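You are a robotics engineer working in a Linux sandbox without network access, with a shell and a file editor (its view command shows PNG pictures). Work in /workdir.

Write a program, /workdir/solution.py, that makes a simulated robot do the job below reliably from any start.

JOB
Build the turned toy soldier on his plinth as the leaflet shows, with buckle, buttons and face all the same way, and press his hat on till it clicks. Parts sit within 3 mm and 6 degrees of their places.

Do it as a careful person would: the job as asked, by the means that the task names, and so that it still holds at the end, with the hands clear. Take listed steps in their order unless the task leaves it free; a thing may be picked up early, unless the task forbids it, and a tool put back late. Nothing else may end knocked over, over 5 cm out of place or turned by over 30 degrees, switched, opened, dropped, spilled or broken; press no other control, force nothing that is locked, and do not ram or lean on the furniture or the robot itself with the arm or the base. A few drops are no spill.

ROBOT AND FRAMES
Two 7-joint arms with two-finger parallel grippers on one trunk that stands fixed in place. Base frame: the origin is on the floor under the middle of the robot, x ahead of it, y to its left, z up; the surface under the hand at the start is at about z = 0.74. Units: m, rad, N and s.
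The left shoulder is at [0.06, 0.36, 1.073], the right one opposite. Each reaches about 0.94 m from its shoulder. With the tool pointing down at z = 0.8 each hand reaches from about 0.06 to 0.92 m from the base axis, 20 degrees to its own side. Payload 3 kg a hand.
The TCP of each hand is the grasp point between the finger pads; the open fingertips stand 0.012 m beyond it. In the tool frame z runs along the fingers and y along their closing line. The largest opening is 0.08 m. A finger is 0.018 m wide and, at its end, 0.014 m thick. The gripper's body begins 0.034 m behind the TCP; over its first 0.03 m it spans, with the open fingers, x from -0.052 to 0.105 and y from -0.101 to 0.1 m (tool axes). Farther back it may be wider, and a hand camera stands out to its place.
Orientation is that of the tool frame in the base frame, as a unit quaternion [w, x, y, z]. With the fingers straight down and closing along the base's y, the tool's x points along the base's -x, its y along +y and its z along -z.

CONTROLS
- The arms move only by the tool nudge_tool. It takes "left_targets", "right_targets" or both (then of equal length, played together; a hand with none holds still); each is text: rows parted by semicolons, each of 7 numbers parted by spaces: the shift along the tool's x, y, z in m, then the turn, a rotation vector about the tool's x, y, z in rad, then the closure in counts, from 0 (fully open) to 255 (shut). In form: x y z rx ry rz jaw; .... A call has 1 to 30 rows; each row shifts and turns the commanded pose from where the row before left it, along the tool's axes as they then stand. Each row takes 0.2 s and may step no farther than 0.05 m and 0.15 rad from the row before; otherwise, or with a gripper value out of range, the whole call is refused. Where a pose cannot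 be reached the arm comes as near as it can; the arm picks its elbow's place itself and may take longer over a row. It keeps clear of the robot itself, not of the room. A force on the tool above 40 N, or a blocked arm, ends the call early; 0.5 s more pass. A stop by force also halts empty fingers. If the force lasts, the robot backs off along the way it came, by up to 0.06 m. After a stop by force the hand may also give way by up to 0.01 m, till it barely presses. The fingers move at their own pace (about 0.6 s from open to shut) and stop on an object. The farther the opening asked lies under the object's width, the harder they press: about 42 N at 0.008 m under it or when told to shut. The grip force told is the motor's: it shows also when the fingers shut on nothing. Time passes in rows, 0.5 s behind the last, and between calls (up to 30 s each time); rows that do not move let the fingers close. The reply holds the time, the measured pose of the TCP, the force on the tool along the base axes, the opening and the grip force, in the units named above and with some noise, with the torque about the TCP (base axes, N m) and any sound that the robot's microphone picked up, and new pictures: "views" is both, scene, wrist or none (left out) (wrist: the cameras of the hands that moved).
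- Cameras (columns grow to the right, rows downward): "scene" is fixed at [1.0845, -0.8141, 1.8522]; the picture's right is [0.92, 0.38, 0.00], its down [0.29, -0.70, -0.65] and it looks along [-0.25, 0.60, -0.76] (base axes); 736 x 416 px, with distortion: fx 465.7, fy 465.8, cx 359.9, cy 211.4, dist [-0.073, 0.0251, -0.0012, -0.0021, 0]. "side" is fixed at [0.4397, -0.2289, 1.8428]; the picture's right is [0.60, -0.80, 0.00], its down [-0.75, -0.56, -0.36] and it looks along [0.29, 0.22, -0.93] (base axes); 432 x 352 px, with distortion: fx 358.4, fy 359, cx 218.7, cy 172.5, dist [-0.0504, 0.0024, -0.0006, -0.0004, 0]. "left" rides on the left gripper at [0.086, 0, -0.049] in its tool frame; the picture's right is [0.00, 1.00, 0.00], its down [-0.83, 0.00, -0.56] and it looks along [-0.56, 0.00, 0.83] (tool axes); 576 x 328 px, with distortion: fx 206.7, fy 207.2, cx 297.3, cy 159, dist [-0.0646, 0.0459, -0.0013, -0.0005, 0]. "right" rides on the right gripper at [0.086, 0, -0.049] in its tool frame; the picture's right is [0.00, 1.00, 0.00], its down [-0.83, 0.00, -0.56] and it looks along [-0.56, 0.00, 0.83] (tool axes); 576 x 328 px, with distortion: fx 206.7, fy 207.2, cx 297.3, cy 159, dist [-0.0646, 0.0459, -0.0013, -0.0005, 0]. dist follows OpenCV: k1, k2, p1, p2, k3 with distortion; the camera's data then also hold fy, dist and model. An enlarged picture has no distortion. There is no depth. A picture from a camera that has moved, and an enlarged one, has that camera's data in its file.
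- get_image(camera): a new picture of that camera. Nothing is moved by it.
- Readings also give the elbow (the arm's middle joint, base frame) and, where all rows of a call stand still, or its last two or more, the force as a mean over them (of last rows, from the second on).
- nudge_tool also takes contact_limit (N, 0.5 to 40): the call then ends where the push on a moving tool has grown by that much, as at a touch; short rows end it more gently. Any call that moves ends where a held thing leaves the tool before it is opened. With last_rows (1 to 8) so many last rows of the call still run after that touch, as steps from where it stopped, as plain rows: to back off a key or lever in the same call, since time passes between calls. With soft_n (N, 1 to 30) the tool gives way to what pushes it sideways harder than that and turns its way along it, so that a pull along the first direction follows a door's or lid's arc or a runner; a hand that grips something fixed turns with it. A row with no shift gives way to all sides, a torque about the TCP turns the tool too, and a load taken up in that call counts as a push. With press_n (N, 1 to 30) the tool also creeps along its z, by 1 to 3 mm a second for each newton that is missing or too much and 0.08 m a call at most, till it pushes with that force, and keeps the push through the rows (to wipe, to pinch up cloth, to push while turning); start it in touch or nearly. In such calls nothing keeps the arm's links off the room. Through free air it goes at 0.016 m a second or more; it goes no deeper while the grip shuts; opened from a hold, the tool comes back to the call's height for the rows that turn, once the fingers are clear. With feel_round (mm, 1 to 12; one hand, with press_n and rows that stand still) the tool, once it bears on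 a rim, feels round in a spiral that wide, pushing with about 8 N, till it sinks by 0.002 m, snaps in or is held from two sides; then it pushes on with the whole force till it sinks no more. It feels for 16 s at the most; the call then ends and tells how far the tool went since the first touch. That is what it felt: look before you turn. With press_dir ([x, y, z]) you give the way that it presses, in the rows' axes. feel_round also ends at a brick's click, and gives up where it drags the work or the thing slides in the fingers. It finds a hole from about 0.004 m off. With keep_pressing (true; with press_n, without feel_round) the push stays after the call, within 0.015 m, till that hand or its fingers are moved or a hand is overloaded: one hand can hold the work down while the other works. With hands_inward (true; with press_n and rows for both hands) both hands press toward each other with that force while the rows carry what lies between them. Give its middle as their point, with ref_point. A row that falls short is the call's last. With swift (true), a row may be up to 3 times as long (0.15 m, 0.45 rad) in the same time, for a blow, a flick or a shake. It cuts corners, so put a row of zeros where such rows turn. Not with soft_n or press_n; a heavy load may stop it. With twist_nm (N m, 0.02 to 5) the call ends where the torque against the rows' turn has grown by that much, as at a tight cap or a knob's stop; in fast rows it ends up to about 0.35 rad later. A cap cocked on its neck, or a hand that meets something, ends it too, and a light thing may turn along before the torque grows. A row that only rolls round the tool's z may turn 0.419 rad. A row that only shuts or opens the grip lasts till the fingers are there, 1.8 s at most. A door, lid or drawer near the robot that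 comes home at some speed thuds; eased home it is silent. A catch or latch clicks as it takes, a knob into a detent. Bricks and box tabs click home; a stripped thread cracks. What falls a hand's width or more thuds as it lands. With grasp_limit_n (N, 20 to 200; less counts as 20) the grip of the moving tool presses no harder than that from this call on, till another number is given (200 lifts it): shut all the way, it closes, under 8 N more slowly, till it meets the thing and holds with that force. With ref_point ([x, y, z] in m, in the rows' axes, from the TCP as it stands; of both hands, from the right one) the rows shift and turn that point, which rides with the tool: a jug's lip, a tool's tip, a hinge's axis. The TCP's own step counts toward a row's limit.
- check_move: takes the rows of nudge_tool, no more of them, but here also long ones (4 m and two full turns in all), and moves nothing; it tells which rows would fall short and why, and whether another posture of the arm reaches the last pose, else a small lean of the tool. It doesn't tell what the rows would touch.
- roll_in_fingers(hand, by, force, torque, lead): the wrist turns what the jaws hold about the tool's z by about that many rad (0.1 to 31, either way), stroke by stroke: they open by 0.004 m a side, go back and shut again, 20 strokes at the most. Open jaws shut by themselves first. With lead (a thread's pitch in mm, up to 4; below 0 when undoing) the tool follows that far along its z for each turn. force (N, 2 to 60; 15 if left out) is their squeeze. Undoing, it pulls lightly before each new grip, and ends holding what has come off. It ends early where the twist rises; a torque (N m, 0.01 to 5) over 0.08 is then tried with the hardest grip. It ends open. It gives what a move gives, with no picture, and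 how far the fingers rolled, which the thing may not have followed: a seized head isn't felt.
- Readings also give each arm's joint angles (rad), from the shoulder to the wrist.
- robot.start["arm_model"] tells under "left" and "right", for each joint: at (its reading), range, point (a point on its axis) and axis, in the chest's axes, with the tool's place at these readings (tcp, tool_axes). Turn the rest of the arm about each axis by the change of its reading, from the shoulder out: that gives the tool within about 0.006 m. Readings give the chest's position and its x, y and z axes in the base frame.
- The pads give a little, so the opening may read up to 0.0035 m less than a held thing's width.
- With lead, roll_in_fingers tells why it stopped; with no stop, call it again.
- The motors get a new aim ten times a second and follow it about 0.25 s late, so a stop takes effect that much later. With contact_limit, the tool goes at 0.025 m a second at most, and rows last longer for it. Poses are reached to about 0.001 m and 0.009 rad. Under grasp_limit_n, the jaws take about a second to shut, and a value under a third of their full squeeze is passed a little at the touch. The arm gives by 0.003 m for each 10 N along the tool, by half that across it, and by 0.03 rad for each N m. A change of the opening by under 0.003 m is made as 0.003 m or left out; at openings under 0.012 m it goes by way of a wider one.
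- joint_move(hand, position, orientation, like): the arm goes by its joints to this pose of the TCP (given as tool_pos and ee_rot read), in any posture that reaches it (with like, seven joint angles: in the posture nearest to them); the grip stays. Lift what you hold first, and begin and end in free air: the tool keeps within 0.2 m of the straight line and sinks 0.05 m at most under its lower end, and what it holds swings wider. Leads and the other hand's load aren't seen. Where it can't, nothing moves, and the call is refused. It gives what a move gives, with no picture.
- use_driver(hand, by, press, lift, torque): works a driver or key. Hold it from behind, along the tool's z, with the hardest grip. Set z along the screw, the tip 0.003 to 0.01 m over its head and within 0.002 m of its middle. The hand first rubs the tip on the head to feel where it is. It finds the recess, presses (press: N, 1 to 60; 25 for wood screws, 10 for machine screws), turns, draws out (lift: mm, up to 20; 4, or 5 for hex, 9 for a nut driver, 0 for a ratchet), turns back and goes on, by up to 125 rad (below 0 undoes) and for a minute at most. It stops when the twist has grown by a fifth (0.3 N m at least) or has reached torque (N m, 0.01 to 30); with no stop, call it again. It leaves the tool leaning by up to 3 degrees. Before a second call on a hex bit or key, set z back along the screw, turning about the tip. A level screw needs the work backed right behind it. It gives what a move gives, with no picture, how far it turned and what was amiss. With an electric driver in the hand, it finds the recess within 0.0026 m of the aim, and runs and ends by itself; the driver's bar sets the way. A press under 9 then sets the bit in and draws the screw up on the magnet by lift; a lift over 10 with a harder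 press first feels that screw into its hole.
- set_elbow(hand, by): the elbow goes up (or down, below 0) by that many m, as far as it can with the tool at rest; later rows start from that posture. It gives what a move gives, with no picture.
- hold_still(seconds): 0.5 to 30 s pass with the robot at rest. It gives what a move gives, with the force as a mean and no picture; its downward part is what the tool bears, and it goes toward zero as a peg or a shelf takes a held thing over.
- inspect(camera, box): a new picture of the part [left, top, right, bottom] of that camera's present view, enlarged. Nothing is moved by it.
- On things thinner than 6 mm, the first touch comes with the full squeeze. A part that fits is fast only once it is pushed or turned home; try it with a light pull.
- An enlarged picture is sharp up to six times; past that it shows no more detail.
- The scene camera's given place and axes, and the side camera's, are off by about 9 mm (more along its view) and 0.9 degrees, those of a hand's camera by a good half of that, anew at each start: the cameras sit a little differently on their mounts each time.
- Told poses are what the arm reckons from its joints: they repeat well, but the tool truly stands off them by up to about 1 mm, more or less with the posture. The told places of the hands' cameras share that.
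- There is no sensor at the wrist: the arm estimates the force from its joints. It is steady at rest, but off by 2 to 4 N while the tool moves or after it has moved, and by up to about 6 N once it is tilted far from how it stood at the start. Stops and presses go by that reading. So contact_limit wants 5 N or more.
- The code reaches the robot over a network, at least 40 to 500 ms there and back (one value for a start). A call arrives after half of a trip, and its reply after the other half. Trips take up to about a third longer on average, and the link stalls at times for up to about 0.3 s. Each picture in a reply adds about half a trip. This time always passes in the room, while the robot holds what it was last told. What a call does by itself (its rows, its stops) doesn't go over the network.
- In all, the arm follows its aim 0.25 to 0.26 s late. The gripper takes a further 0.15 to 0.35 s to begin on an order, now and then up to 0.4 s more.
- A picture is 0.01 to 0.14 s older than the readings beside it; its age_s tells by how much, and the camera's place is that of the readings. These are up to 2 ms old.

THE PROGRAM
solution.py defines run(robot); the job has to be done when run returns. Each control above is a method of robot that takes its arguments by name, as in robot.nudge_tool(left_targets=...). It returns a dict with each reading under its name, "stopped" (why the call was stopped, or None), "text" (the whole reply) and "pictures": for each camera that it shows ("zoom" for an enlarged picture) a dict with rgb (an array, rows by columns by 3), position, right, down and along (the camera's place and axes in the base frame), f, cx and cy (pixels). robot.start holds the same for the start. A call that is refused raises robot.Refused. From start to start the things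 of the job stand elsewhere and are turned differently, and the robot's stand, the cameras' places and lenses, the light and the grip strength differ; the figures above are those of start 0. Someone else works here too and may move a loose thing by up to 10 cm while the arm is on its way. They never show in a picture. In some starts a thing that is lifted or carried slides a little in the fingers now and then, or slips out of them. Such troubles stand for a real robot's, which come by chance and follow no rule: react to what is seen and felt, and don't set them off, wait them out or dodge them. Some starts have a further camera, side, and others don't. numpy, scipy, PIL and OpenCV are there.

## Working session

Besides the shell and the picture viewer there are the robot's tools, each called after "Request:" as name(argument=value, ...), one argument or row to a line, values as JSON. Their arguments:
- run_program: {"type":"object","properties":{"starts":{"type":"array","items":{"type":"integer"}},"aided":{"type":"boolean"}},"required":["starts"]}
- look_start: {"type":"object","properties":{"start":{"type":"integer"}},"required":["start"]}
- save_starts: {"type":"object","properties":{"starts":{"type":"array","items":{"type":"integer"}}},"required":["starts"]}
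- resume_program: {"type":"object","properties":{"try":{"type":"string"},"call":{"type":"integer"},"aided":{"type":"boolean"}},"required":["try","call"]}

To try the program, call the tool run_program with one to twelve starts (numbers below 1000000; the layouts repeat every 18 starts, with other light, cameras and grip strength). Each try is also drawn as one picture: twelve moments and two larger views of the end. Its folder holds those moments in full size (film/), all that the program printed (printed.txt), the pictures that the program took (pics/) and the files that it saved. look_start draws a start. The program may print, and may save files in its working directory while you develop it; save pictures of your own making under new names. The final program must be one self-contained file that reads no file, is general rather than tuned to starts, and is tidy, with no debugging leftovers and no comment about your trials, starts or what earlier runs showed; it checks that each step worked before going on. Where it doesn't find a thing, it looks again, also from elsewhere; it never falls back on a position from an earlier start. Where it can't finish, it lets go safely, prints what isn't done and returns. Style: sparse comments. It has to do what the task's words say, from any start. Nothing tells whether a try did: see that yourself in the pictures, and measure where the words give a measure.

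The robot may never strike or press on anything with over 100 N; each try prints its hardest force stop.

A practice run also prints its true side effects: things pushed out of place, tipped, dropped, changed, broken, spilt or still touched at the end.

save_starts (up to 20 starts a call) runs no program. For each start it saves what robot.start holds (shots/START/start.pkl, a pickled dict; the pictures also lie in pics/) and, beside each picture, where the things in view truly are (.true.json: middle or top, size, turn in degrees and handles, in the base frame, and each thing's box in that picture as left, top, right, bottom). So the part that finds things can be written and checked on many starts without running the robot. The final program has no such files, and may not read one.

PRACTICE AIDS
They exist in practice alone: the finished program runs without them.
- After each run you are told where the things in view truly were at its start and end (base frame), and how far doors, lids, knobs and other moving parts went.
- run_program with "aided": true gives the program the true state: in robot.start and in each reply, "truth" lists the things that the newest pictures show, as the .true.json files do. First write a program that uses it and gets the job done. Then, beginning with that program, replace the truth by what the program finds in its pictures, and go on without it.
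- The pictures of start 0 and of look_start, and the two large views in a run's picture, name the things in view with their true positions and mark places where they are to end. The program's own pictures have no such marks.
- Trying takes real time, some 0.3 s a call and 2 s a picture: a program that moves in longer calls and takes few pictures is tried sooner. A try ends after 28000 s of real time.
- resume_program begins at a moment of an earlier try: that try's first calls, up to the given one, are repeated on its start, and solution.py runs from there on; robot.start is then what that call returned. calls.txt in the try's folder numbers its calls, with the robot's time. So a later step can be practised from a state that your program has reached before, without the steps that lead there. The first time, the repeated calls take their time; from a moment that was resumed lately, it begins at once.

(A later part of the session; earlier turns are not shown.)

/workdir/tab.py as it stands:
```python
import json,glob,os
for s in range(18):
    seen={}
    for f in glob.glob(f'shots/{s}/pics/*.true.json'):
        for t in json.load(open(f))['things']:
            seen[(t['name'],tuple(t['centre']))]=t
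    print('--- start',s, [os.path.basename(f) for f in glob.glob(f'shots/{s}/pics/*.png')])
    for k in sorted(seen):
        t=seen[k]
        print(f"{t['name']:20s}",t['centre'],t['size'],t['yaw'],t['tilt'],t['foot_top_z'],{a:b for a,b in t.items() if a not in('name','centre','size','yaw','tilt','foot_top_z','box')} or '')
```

View /workdir/v/fing.png

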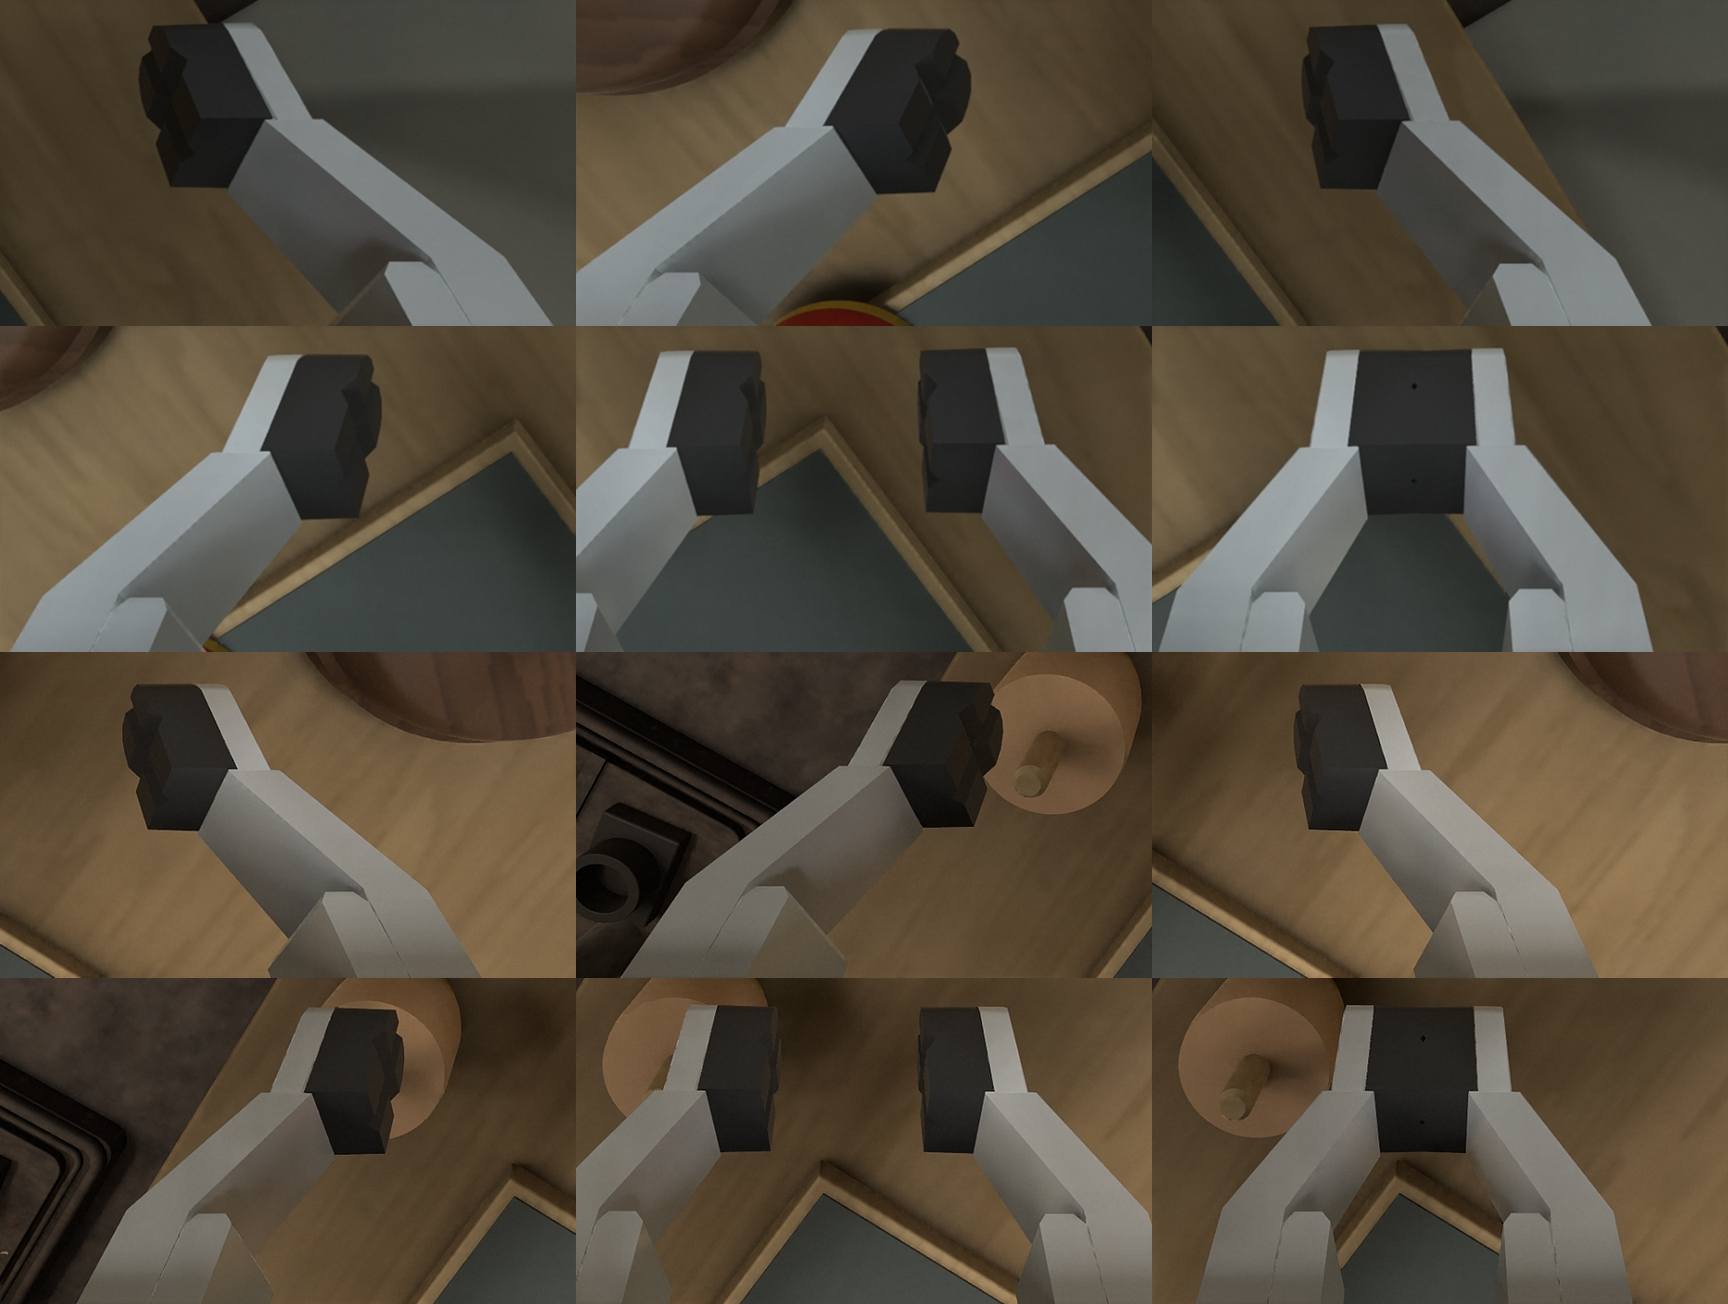

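View /workdir/start0/pics/000_scene.png

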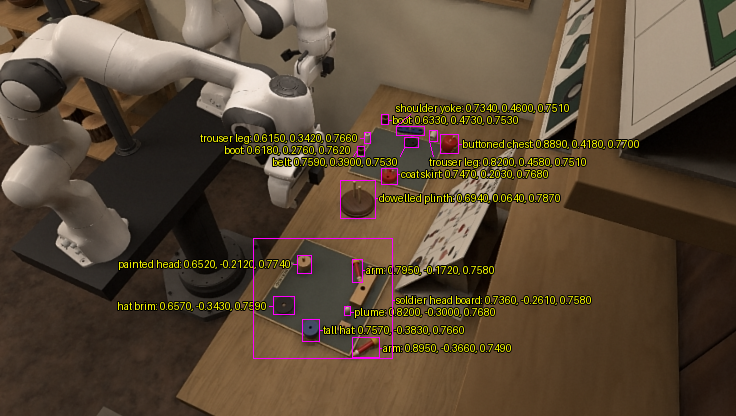

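View /workdir/v/parts0.png

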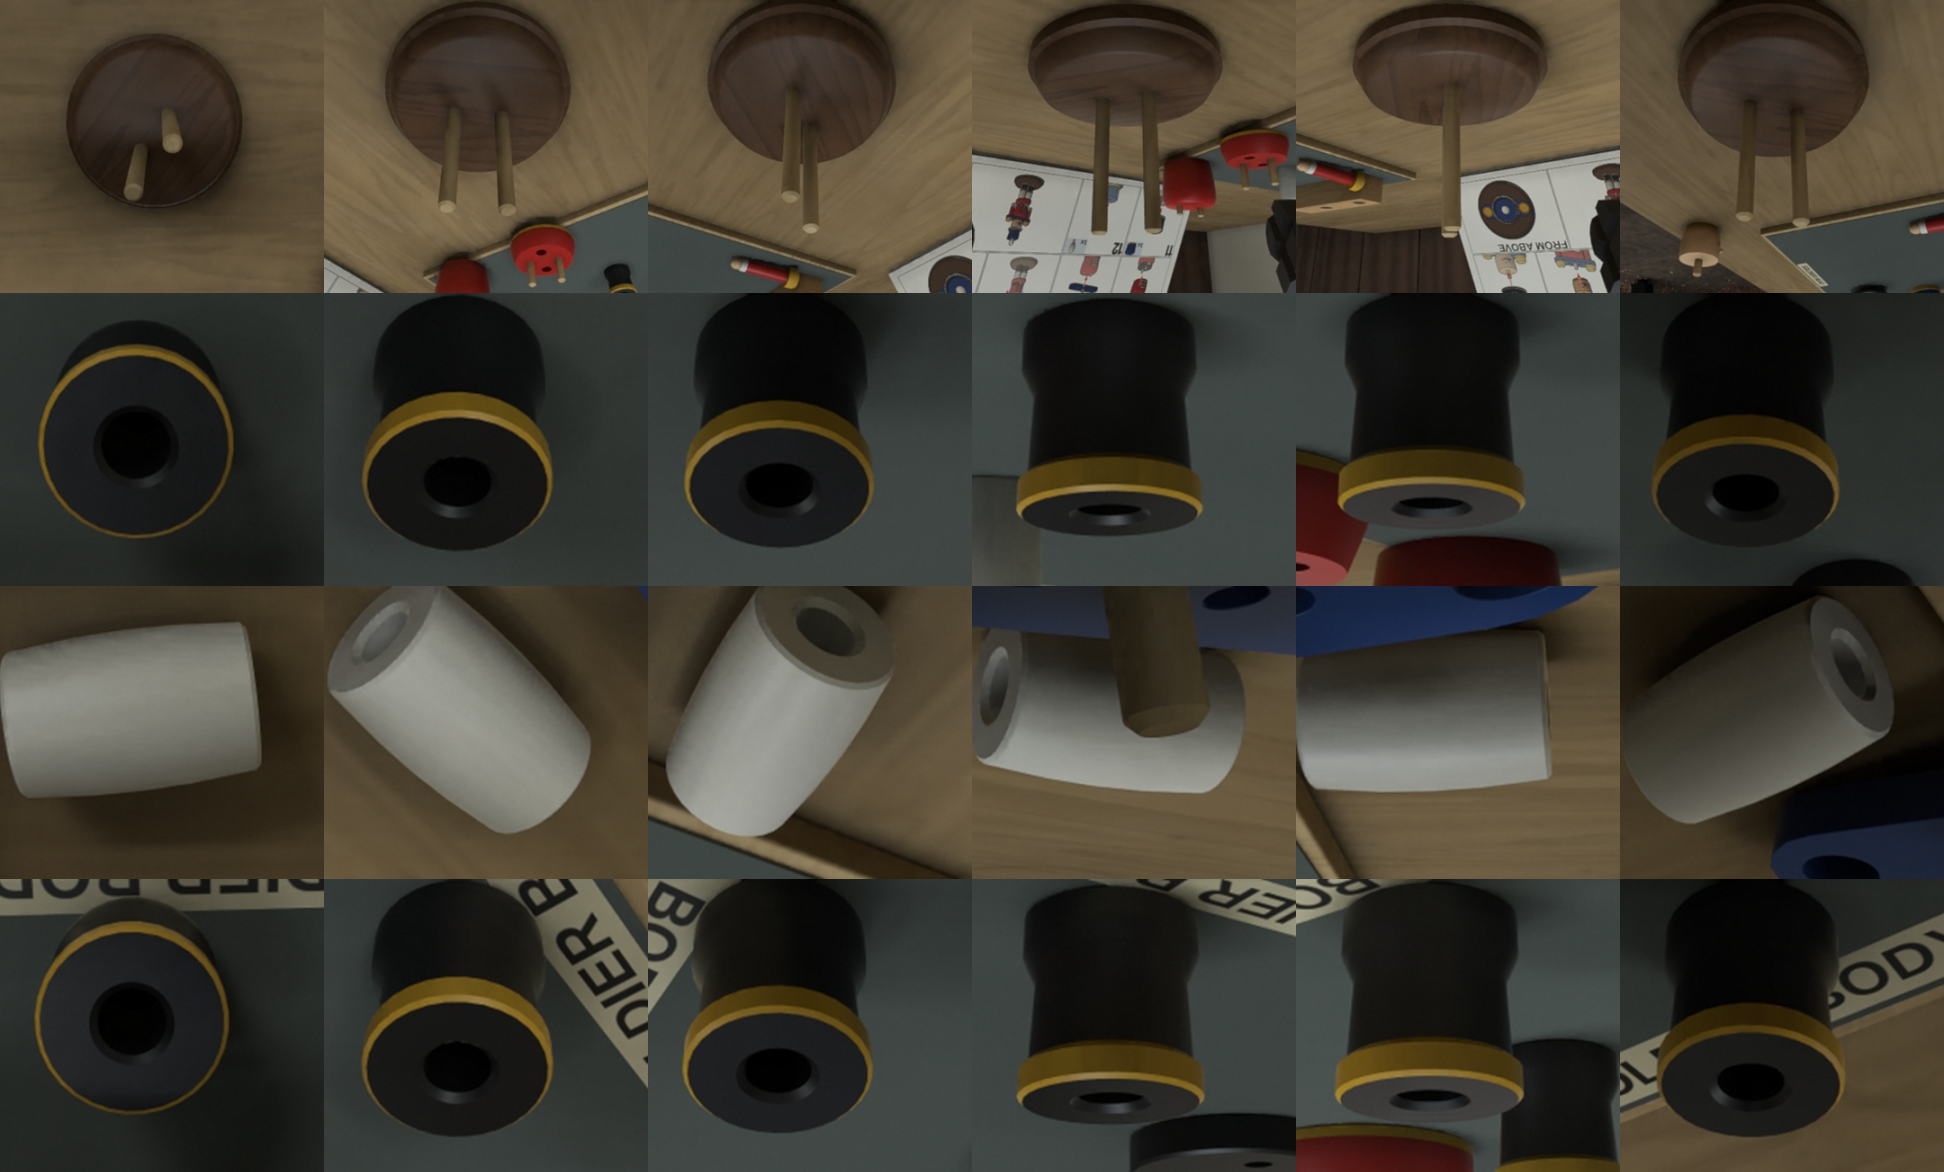

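View /workdir/v/parts1.png

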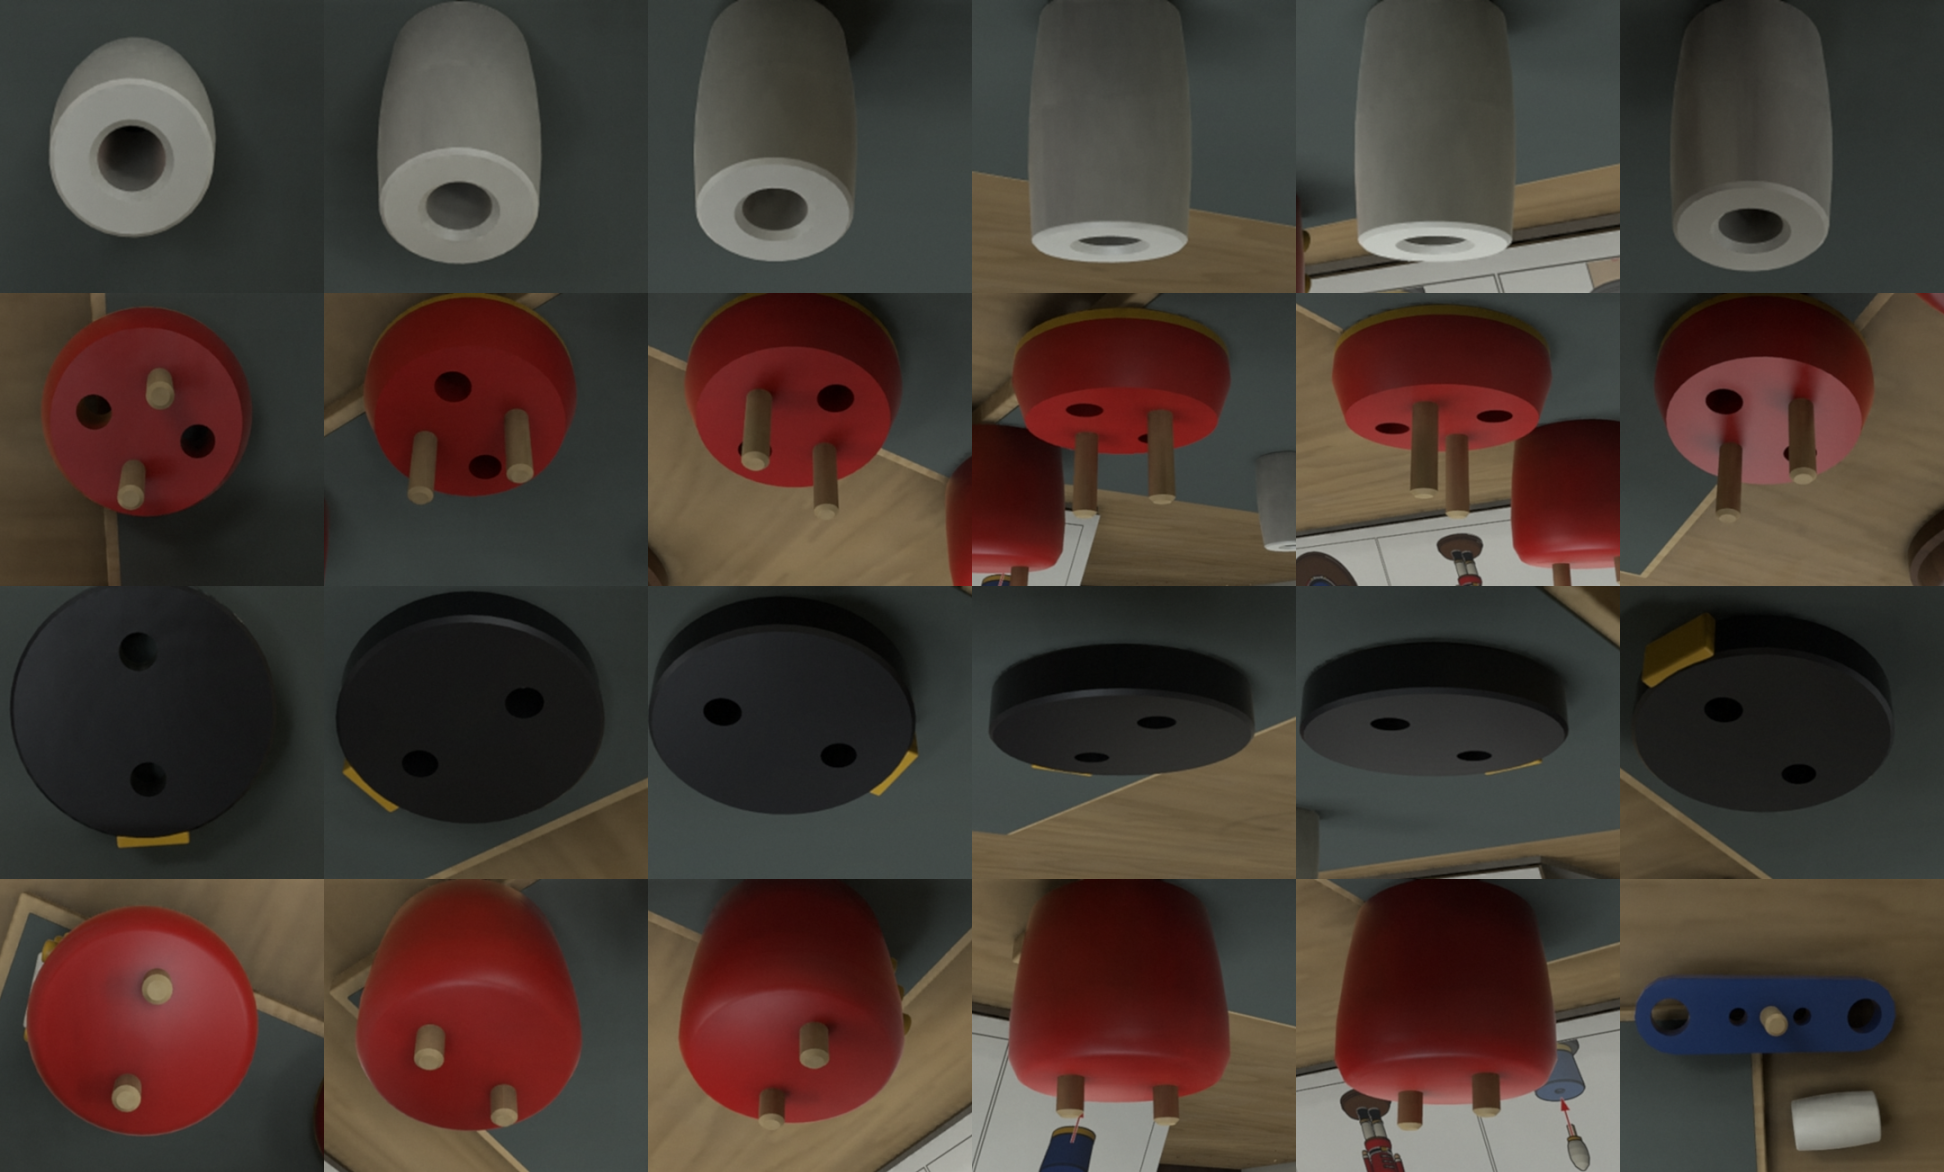

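View /workdir/v/parts2.png

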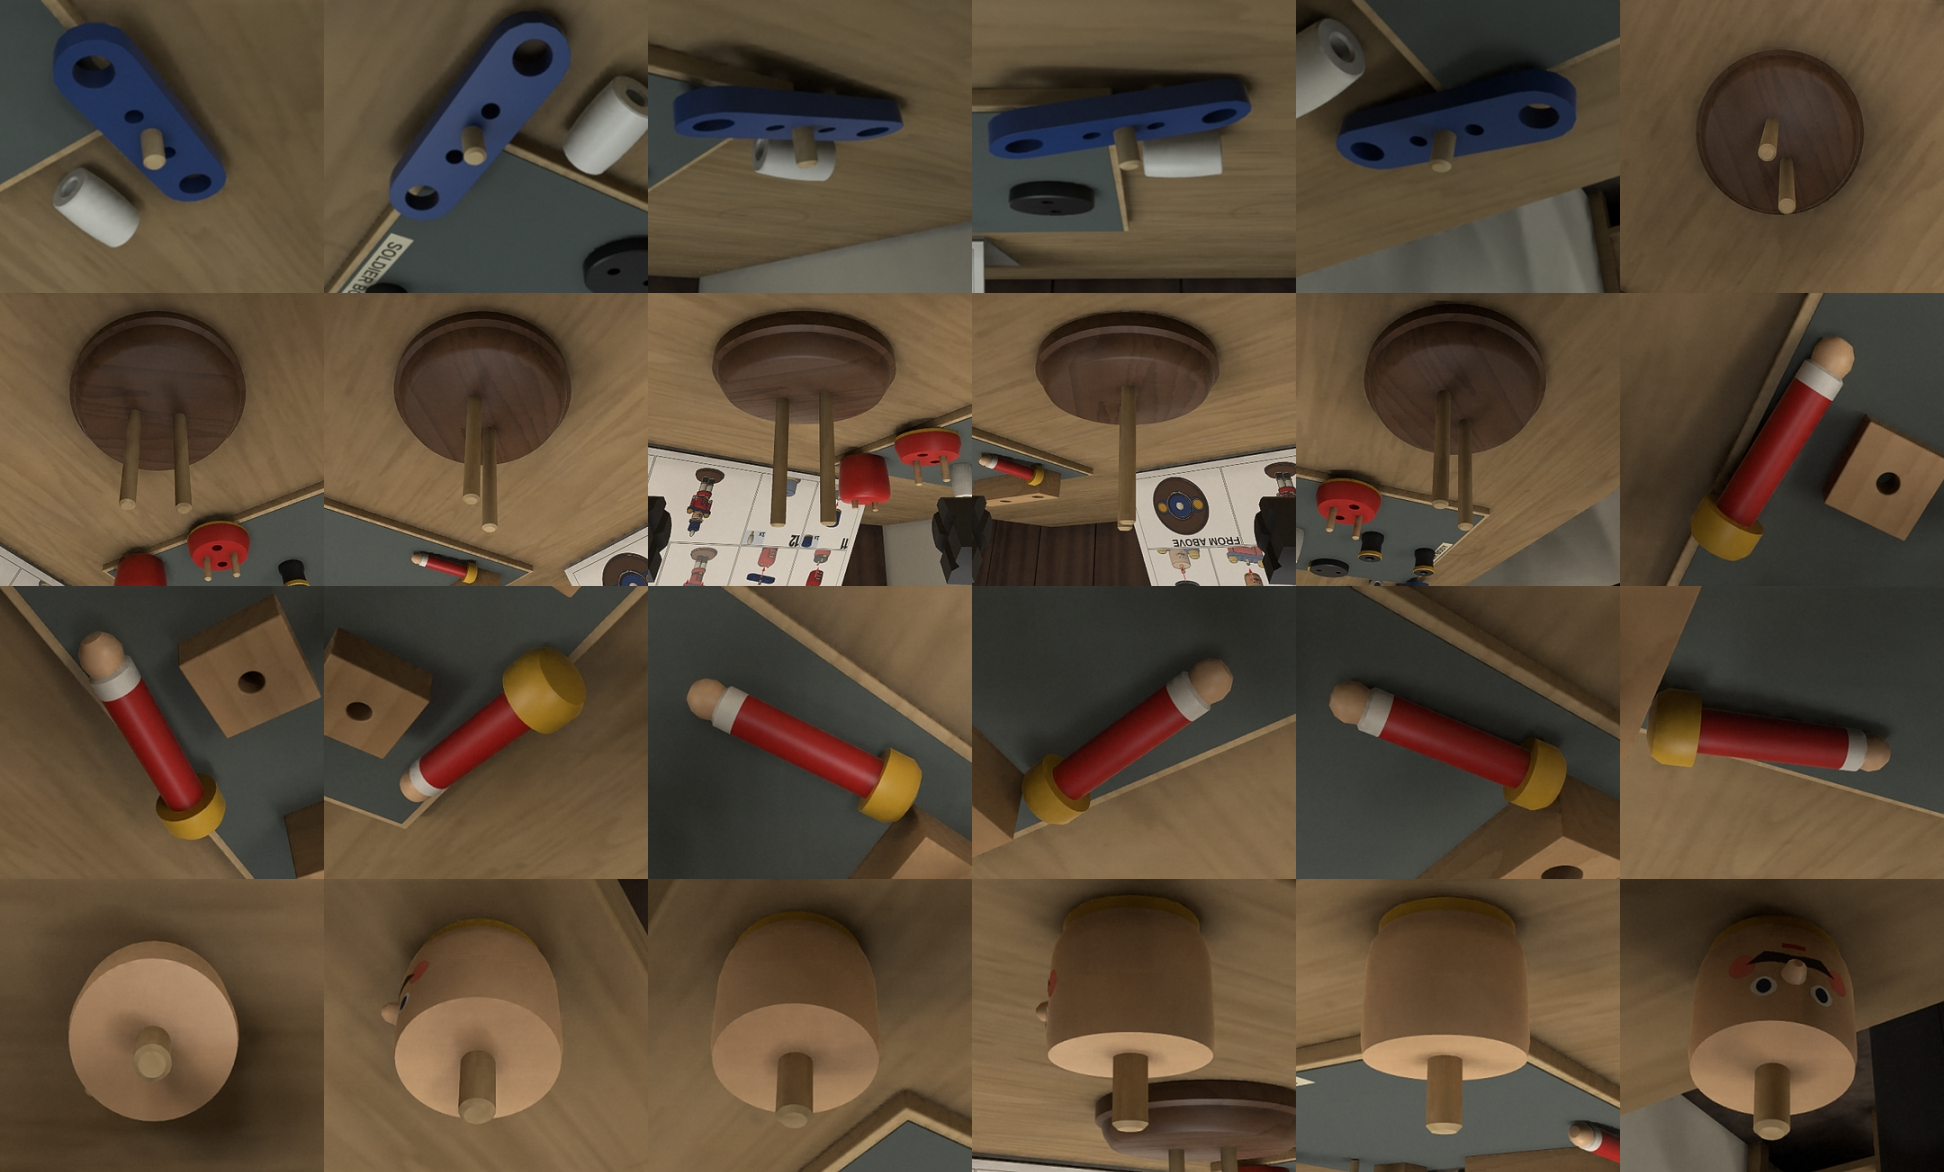

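View /workdir/v/parts3.png

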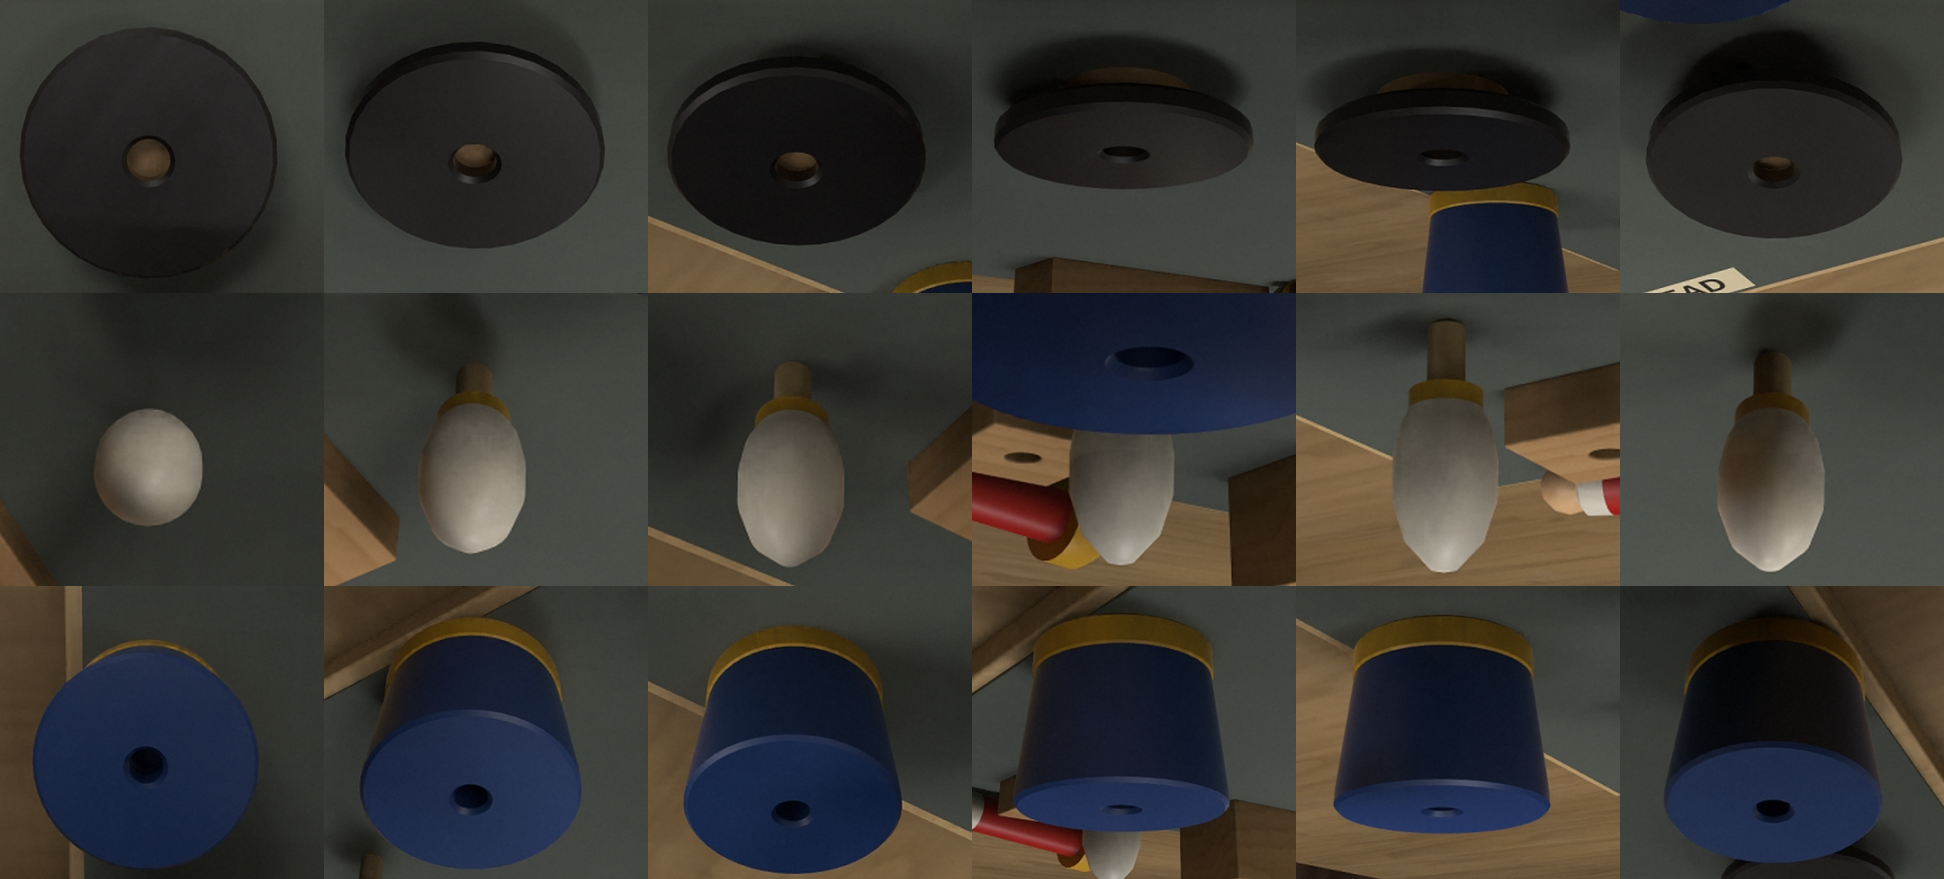

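```bash
cd /workdir; python tab.py | grep -v '^---' | sed -E 's/^(.{20}) \[[^]]*\] (\[[^]]*\]).*/\1 \2/' | sort | uniq -c; python tab.py | grep -i board; python tab.py | sed -n 1,20p
```

```text
     36 arm                  [0.021, 0.021, 0.073]
     18 belt                 [0.049, 0.049, 0.009]
     36 boot                 [0.024, 0.024, 0.026]
     18 buttoned chest       [0.052, 0.052, 0.05]
     18 coat skirt           [0.056, 0.056, 0.039]
     18 dowelled plinth      [0.11, 0.11, 0.094]
     18 hat brim             [0.052, 0.052, 0.005]
     18 painted head         [0.039, 0.039, 0.05]
     18 plume                [0.016, 0.016, 0.039]
     18 shoulder yoke        [0.098, 0.028, 0.023]
      9 soldier body board   [0.25, 0.26, 0.009]
      9 soldier head board   [0.27, 0.28, 0.037]
     18 tall hat             [0.042, 0.042, 0.034]
     36 trouser leg          [0.023, 0.023, 0.034]
soldier head board   [0.736, -0.261, 0.758] [0.27, 0.28, 0.037] -93.0 0 [0.74, 0.777] 
soldier body board   [0.721, 0.261, 0.744] [0.25, 0.26, 0.009] -95.0 0 [0.74, 0.749] 
soldier head board   [0.74, -0.308, 0.758] [0.27, 0.28, 0.037] -90.0 0 [0.74, 0.777] 
soldier body board   [0.73, 0.295, 0.744] [0.25, 0.26, 0.009] -106.0 0 [0.74, 0.749] 
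soldier head board   [0.74, -0.208, 0.758] [0.27, 0.28, 0.037] -90.0 0 [0.74, 0.777] 
soldier body board   [0.746, 0.236, 0.744] [0.25, 0.26, 0.009] -89.0 0 [0.74, 0.749] 
soldier body board   [0.74, 0.203, 0.744] [0.25, 0.26, 0.009] -90.0 0 [0.74, 0.749] 
soldier head board   [0.74, -0.308, 0.758] [0.27, 0.28, 0.037] -90.0 0 [0.74, 0.777] 
soldier body board   [0.761, 0.301, 0.744] [0.25, 0.26, 0.009] -93.0 0 [0.74, 0.749] 
soldier head board   [0.721, -0.245, 0.758] [0.27, 0.28, 0.037] -81.0 0 [0.74, 0.777] 
soldier head board   [0.751, -0.429, 0.758] [0.27, 0.28, 0.037] -91.0 0 [0.74, 0.777] 
soldier body board   [0.73, 0.193, 0.744] [0.25, 0.26, 0.009] -93.0 0 [0.74, 0.749] 
soldier head board   [0.74, -0.208, 0.758] [0.27, 0.28, 0.037] -90.0 0 [0.74, 0.777] 
soldier body board   [0.74, 0.253, 0.744] [0.25, 0.26, 0.009] -90.0 0 [0.74, 0.749] 
soldier head board   [0.756, -0.314, 0.758] [0.27, 0.28, 0.037] -94.0 0 [0.74, 0.777] 
soldier body board   [0.747, 0.294, 0.744] [0.25, 0.26, 0.009] -89.0 0 [0.74, 0.749] 
soldier body board   [0.728, 0.256, 0.744] [0.25, 0.26, 0.009] -92.0 0 [0.74, 0.749] 
soldier head board   [0.754, -0.234, 0.758] [0.27, 0.28, 0.037] -88.0 0 [0.74, 0.777] 
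--- start 0 ['000_scene.png', '000_left.png', '000_right.png', '000_side.png']
arm                  [0.795, -0.172, 0.758] [0.021, 0.021, 0.073] -146.0 85 [0.744, 0.771] 
arm                  [0.895, -0.366, 0.749] [0.021, 0.021, 0.073] 145.0 85 [0.735, 0.762] 
belt                 [0.759, 0.39, 0.753] [0.049, 0.049, 0.009] -120.0 0 [0.749, 0.758] 
boot                 [0.618, 0.276, 0.762] [0.024, 0.024, 0.026] -117.0 0 [0.749, 0.775] 
boot                 [0.633, 0.473, 0.753] [0.024, 0.024, 0.026] 121.0 0 [0.74, 0.766] 
buttoned chest       [0.889, 0.418, 0.77] [0.052, 0.052, 0.05] 75.0 14 [0.738, 0.803] 
coat skirt           [0.747, 0.203, 0.768] [0.056, 0.056, 0.039] -88.0 0 [0.749, 0.788] 
dowelled plinth      [0.694, 0.064, 0.787] [0.11, 0.11, 0.094] 148.0 0 [0.74, 0.834] 
hat brim             [0.657, -0.343, 0.759] [0.052, 0.052, 0.005] -93.0 0 [0.757, 0.762] 
painted head         [0.652, -0.212, 0.774] [0.039, 0.039, 0.05] 152.0 0 [0.749, 0.799] 
plume                [0.82, -0.3, 0.768] [0.016, 0.016, 0.039] 102.0 0 [0.749, 0.788] 
shoulder yoke        [0.734, 0.46, 0.751] [0.098, 0.028, 0.023] -169.0 0 [0.74, 0.763] 
soldier head board   [0.736, -0.261, 0.758] [0.27, 0.28, 0.037] -93.0 0 [0.74, 0.777] 
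tall hat             [0.757, -0.383, 0.766] [0.042, 0.042, 0.034] 172.0 0 [0.749, 0.783] 
trouser leg          [0.615, 0.342, 0.766] [0.023, 0.023, 0.034] 70.0 0 [0.749, 0.783] 
trouser leg          [0.82, 0.458, 0.751] [0.023, 0.023, 0.034] 0.0 90 [0.736, 0.765] 
--- start 1 ['000_scene.png', '000_left.png', '000_right.png', '000_side.png']
arm                  [0.92, -0.285, 0.748] [0.021, 0.021, 0.073] -138.0 85 [0.733, 0.764] 
arm                  [0.942, -0.425, 0.748] [0.021, 0.021, 0.073] -169.0 85 [0.733, 0.764] 
```

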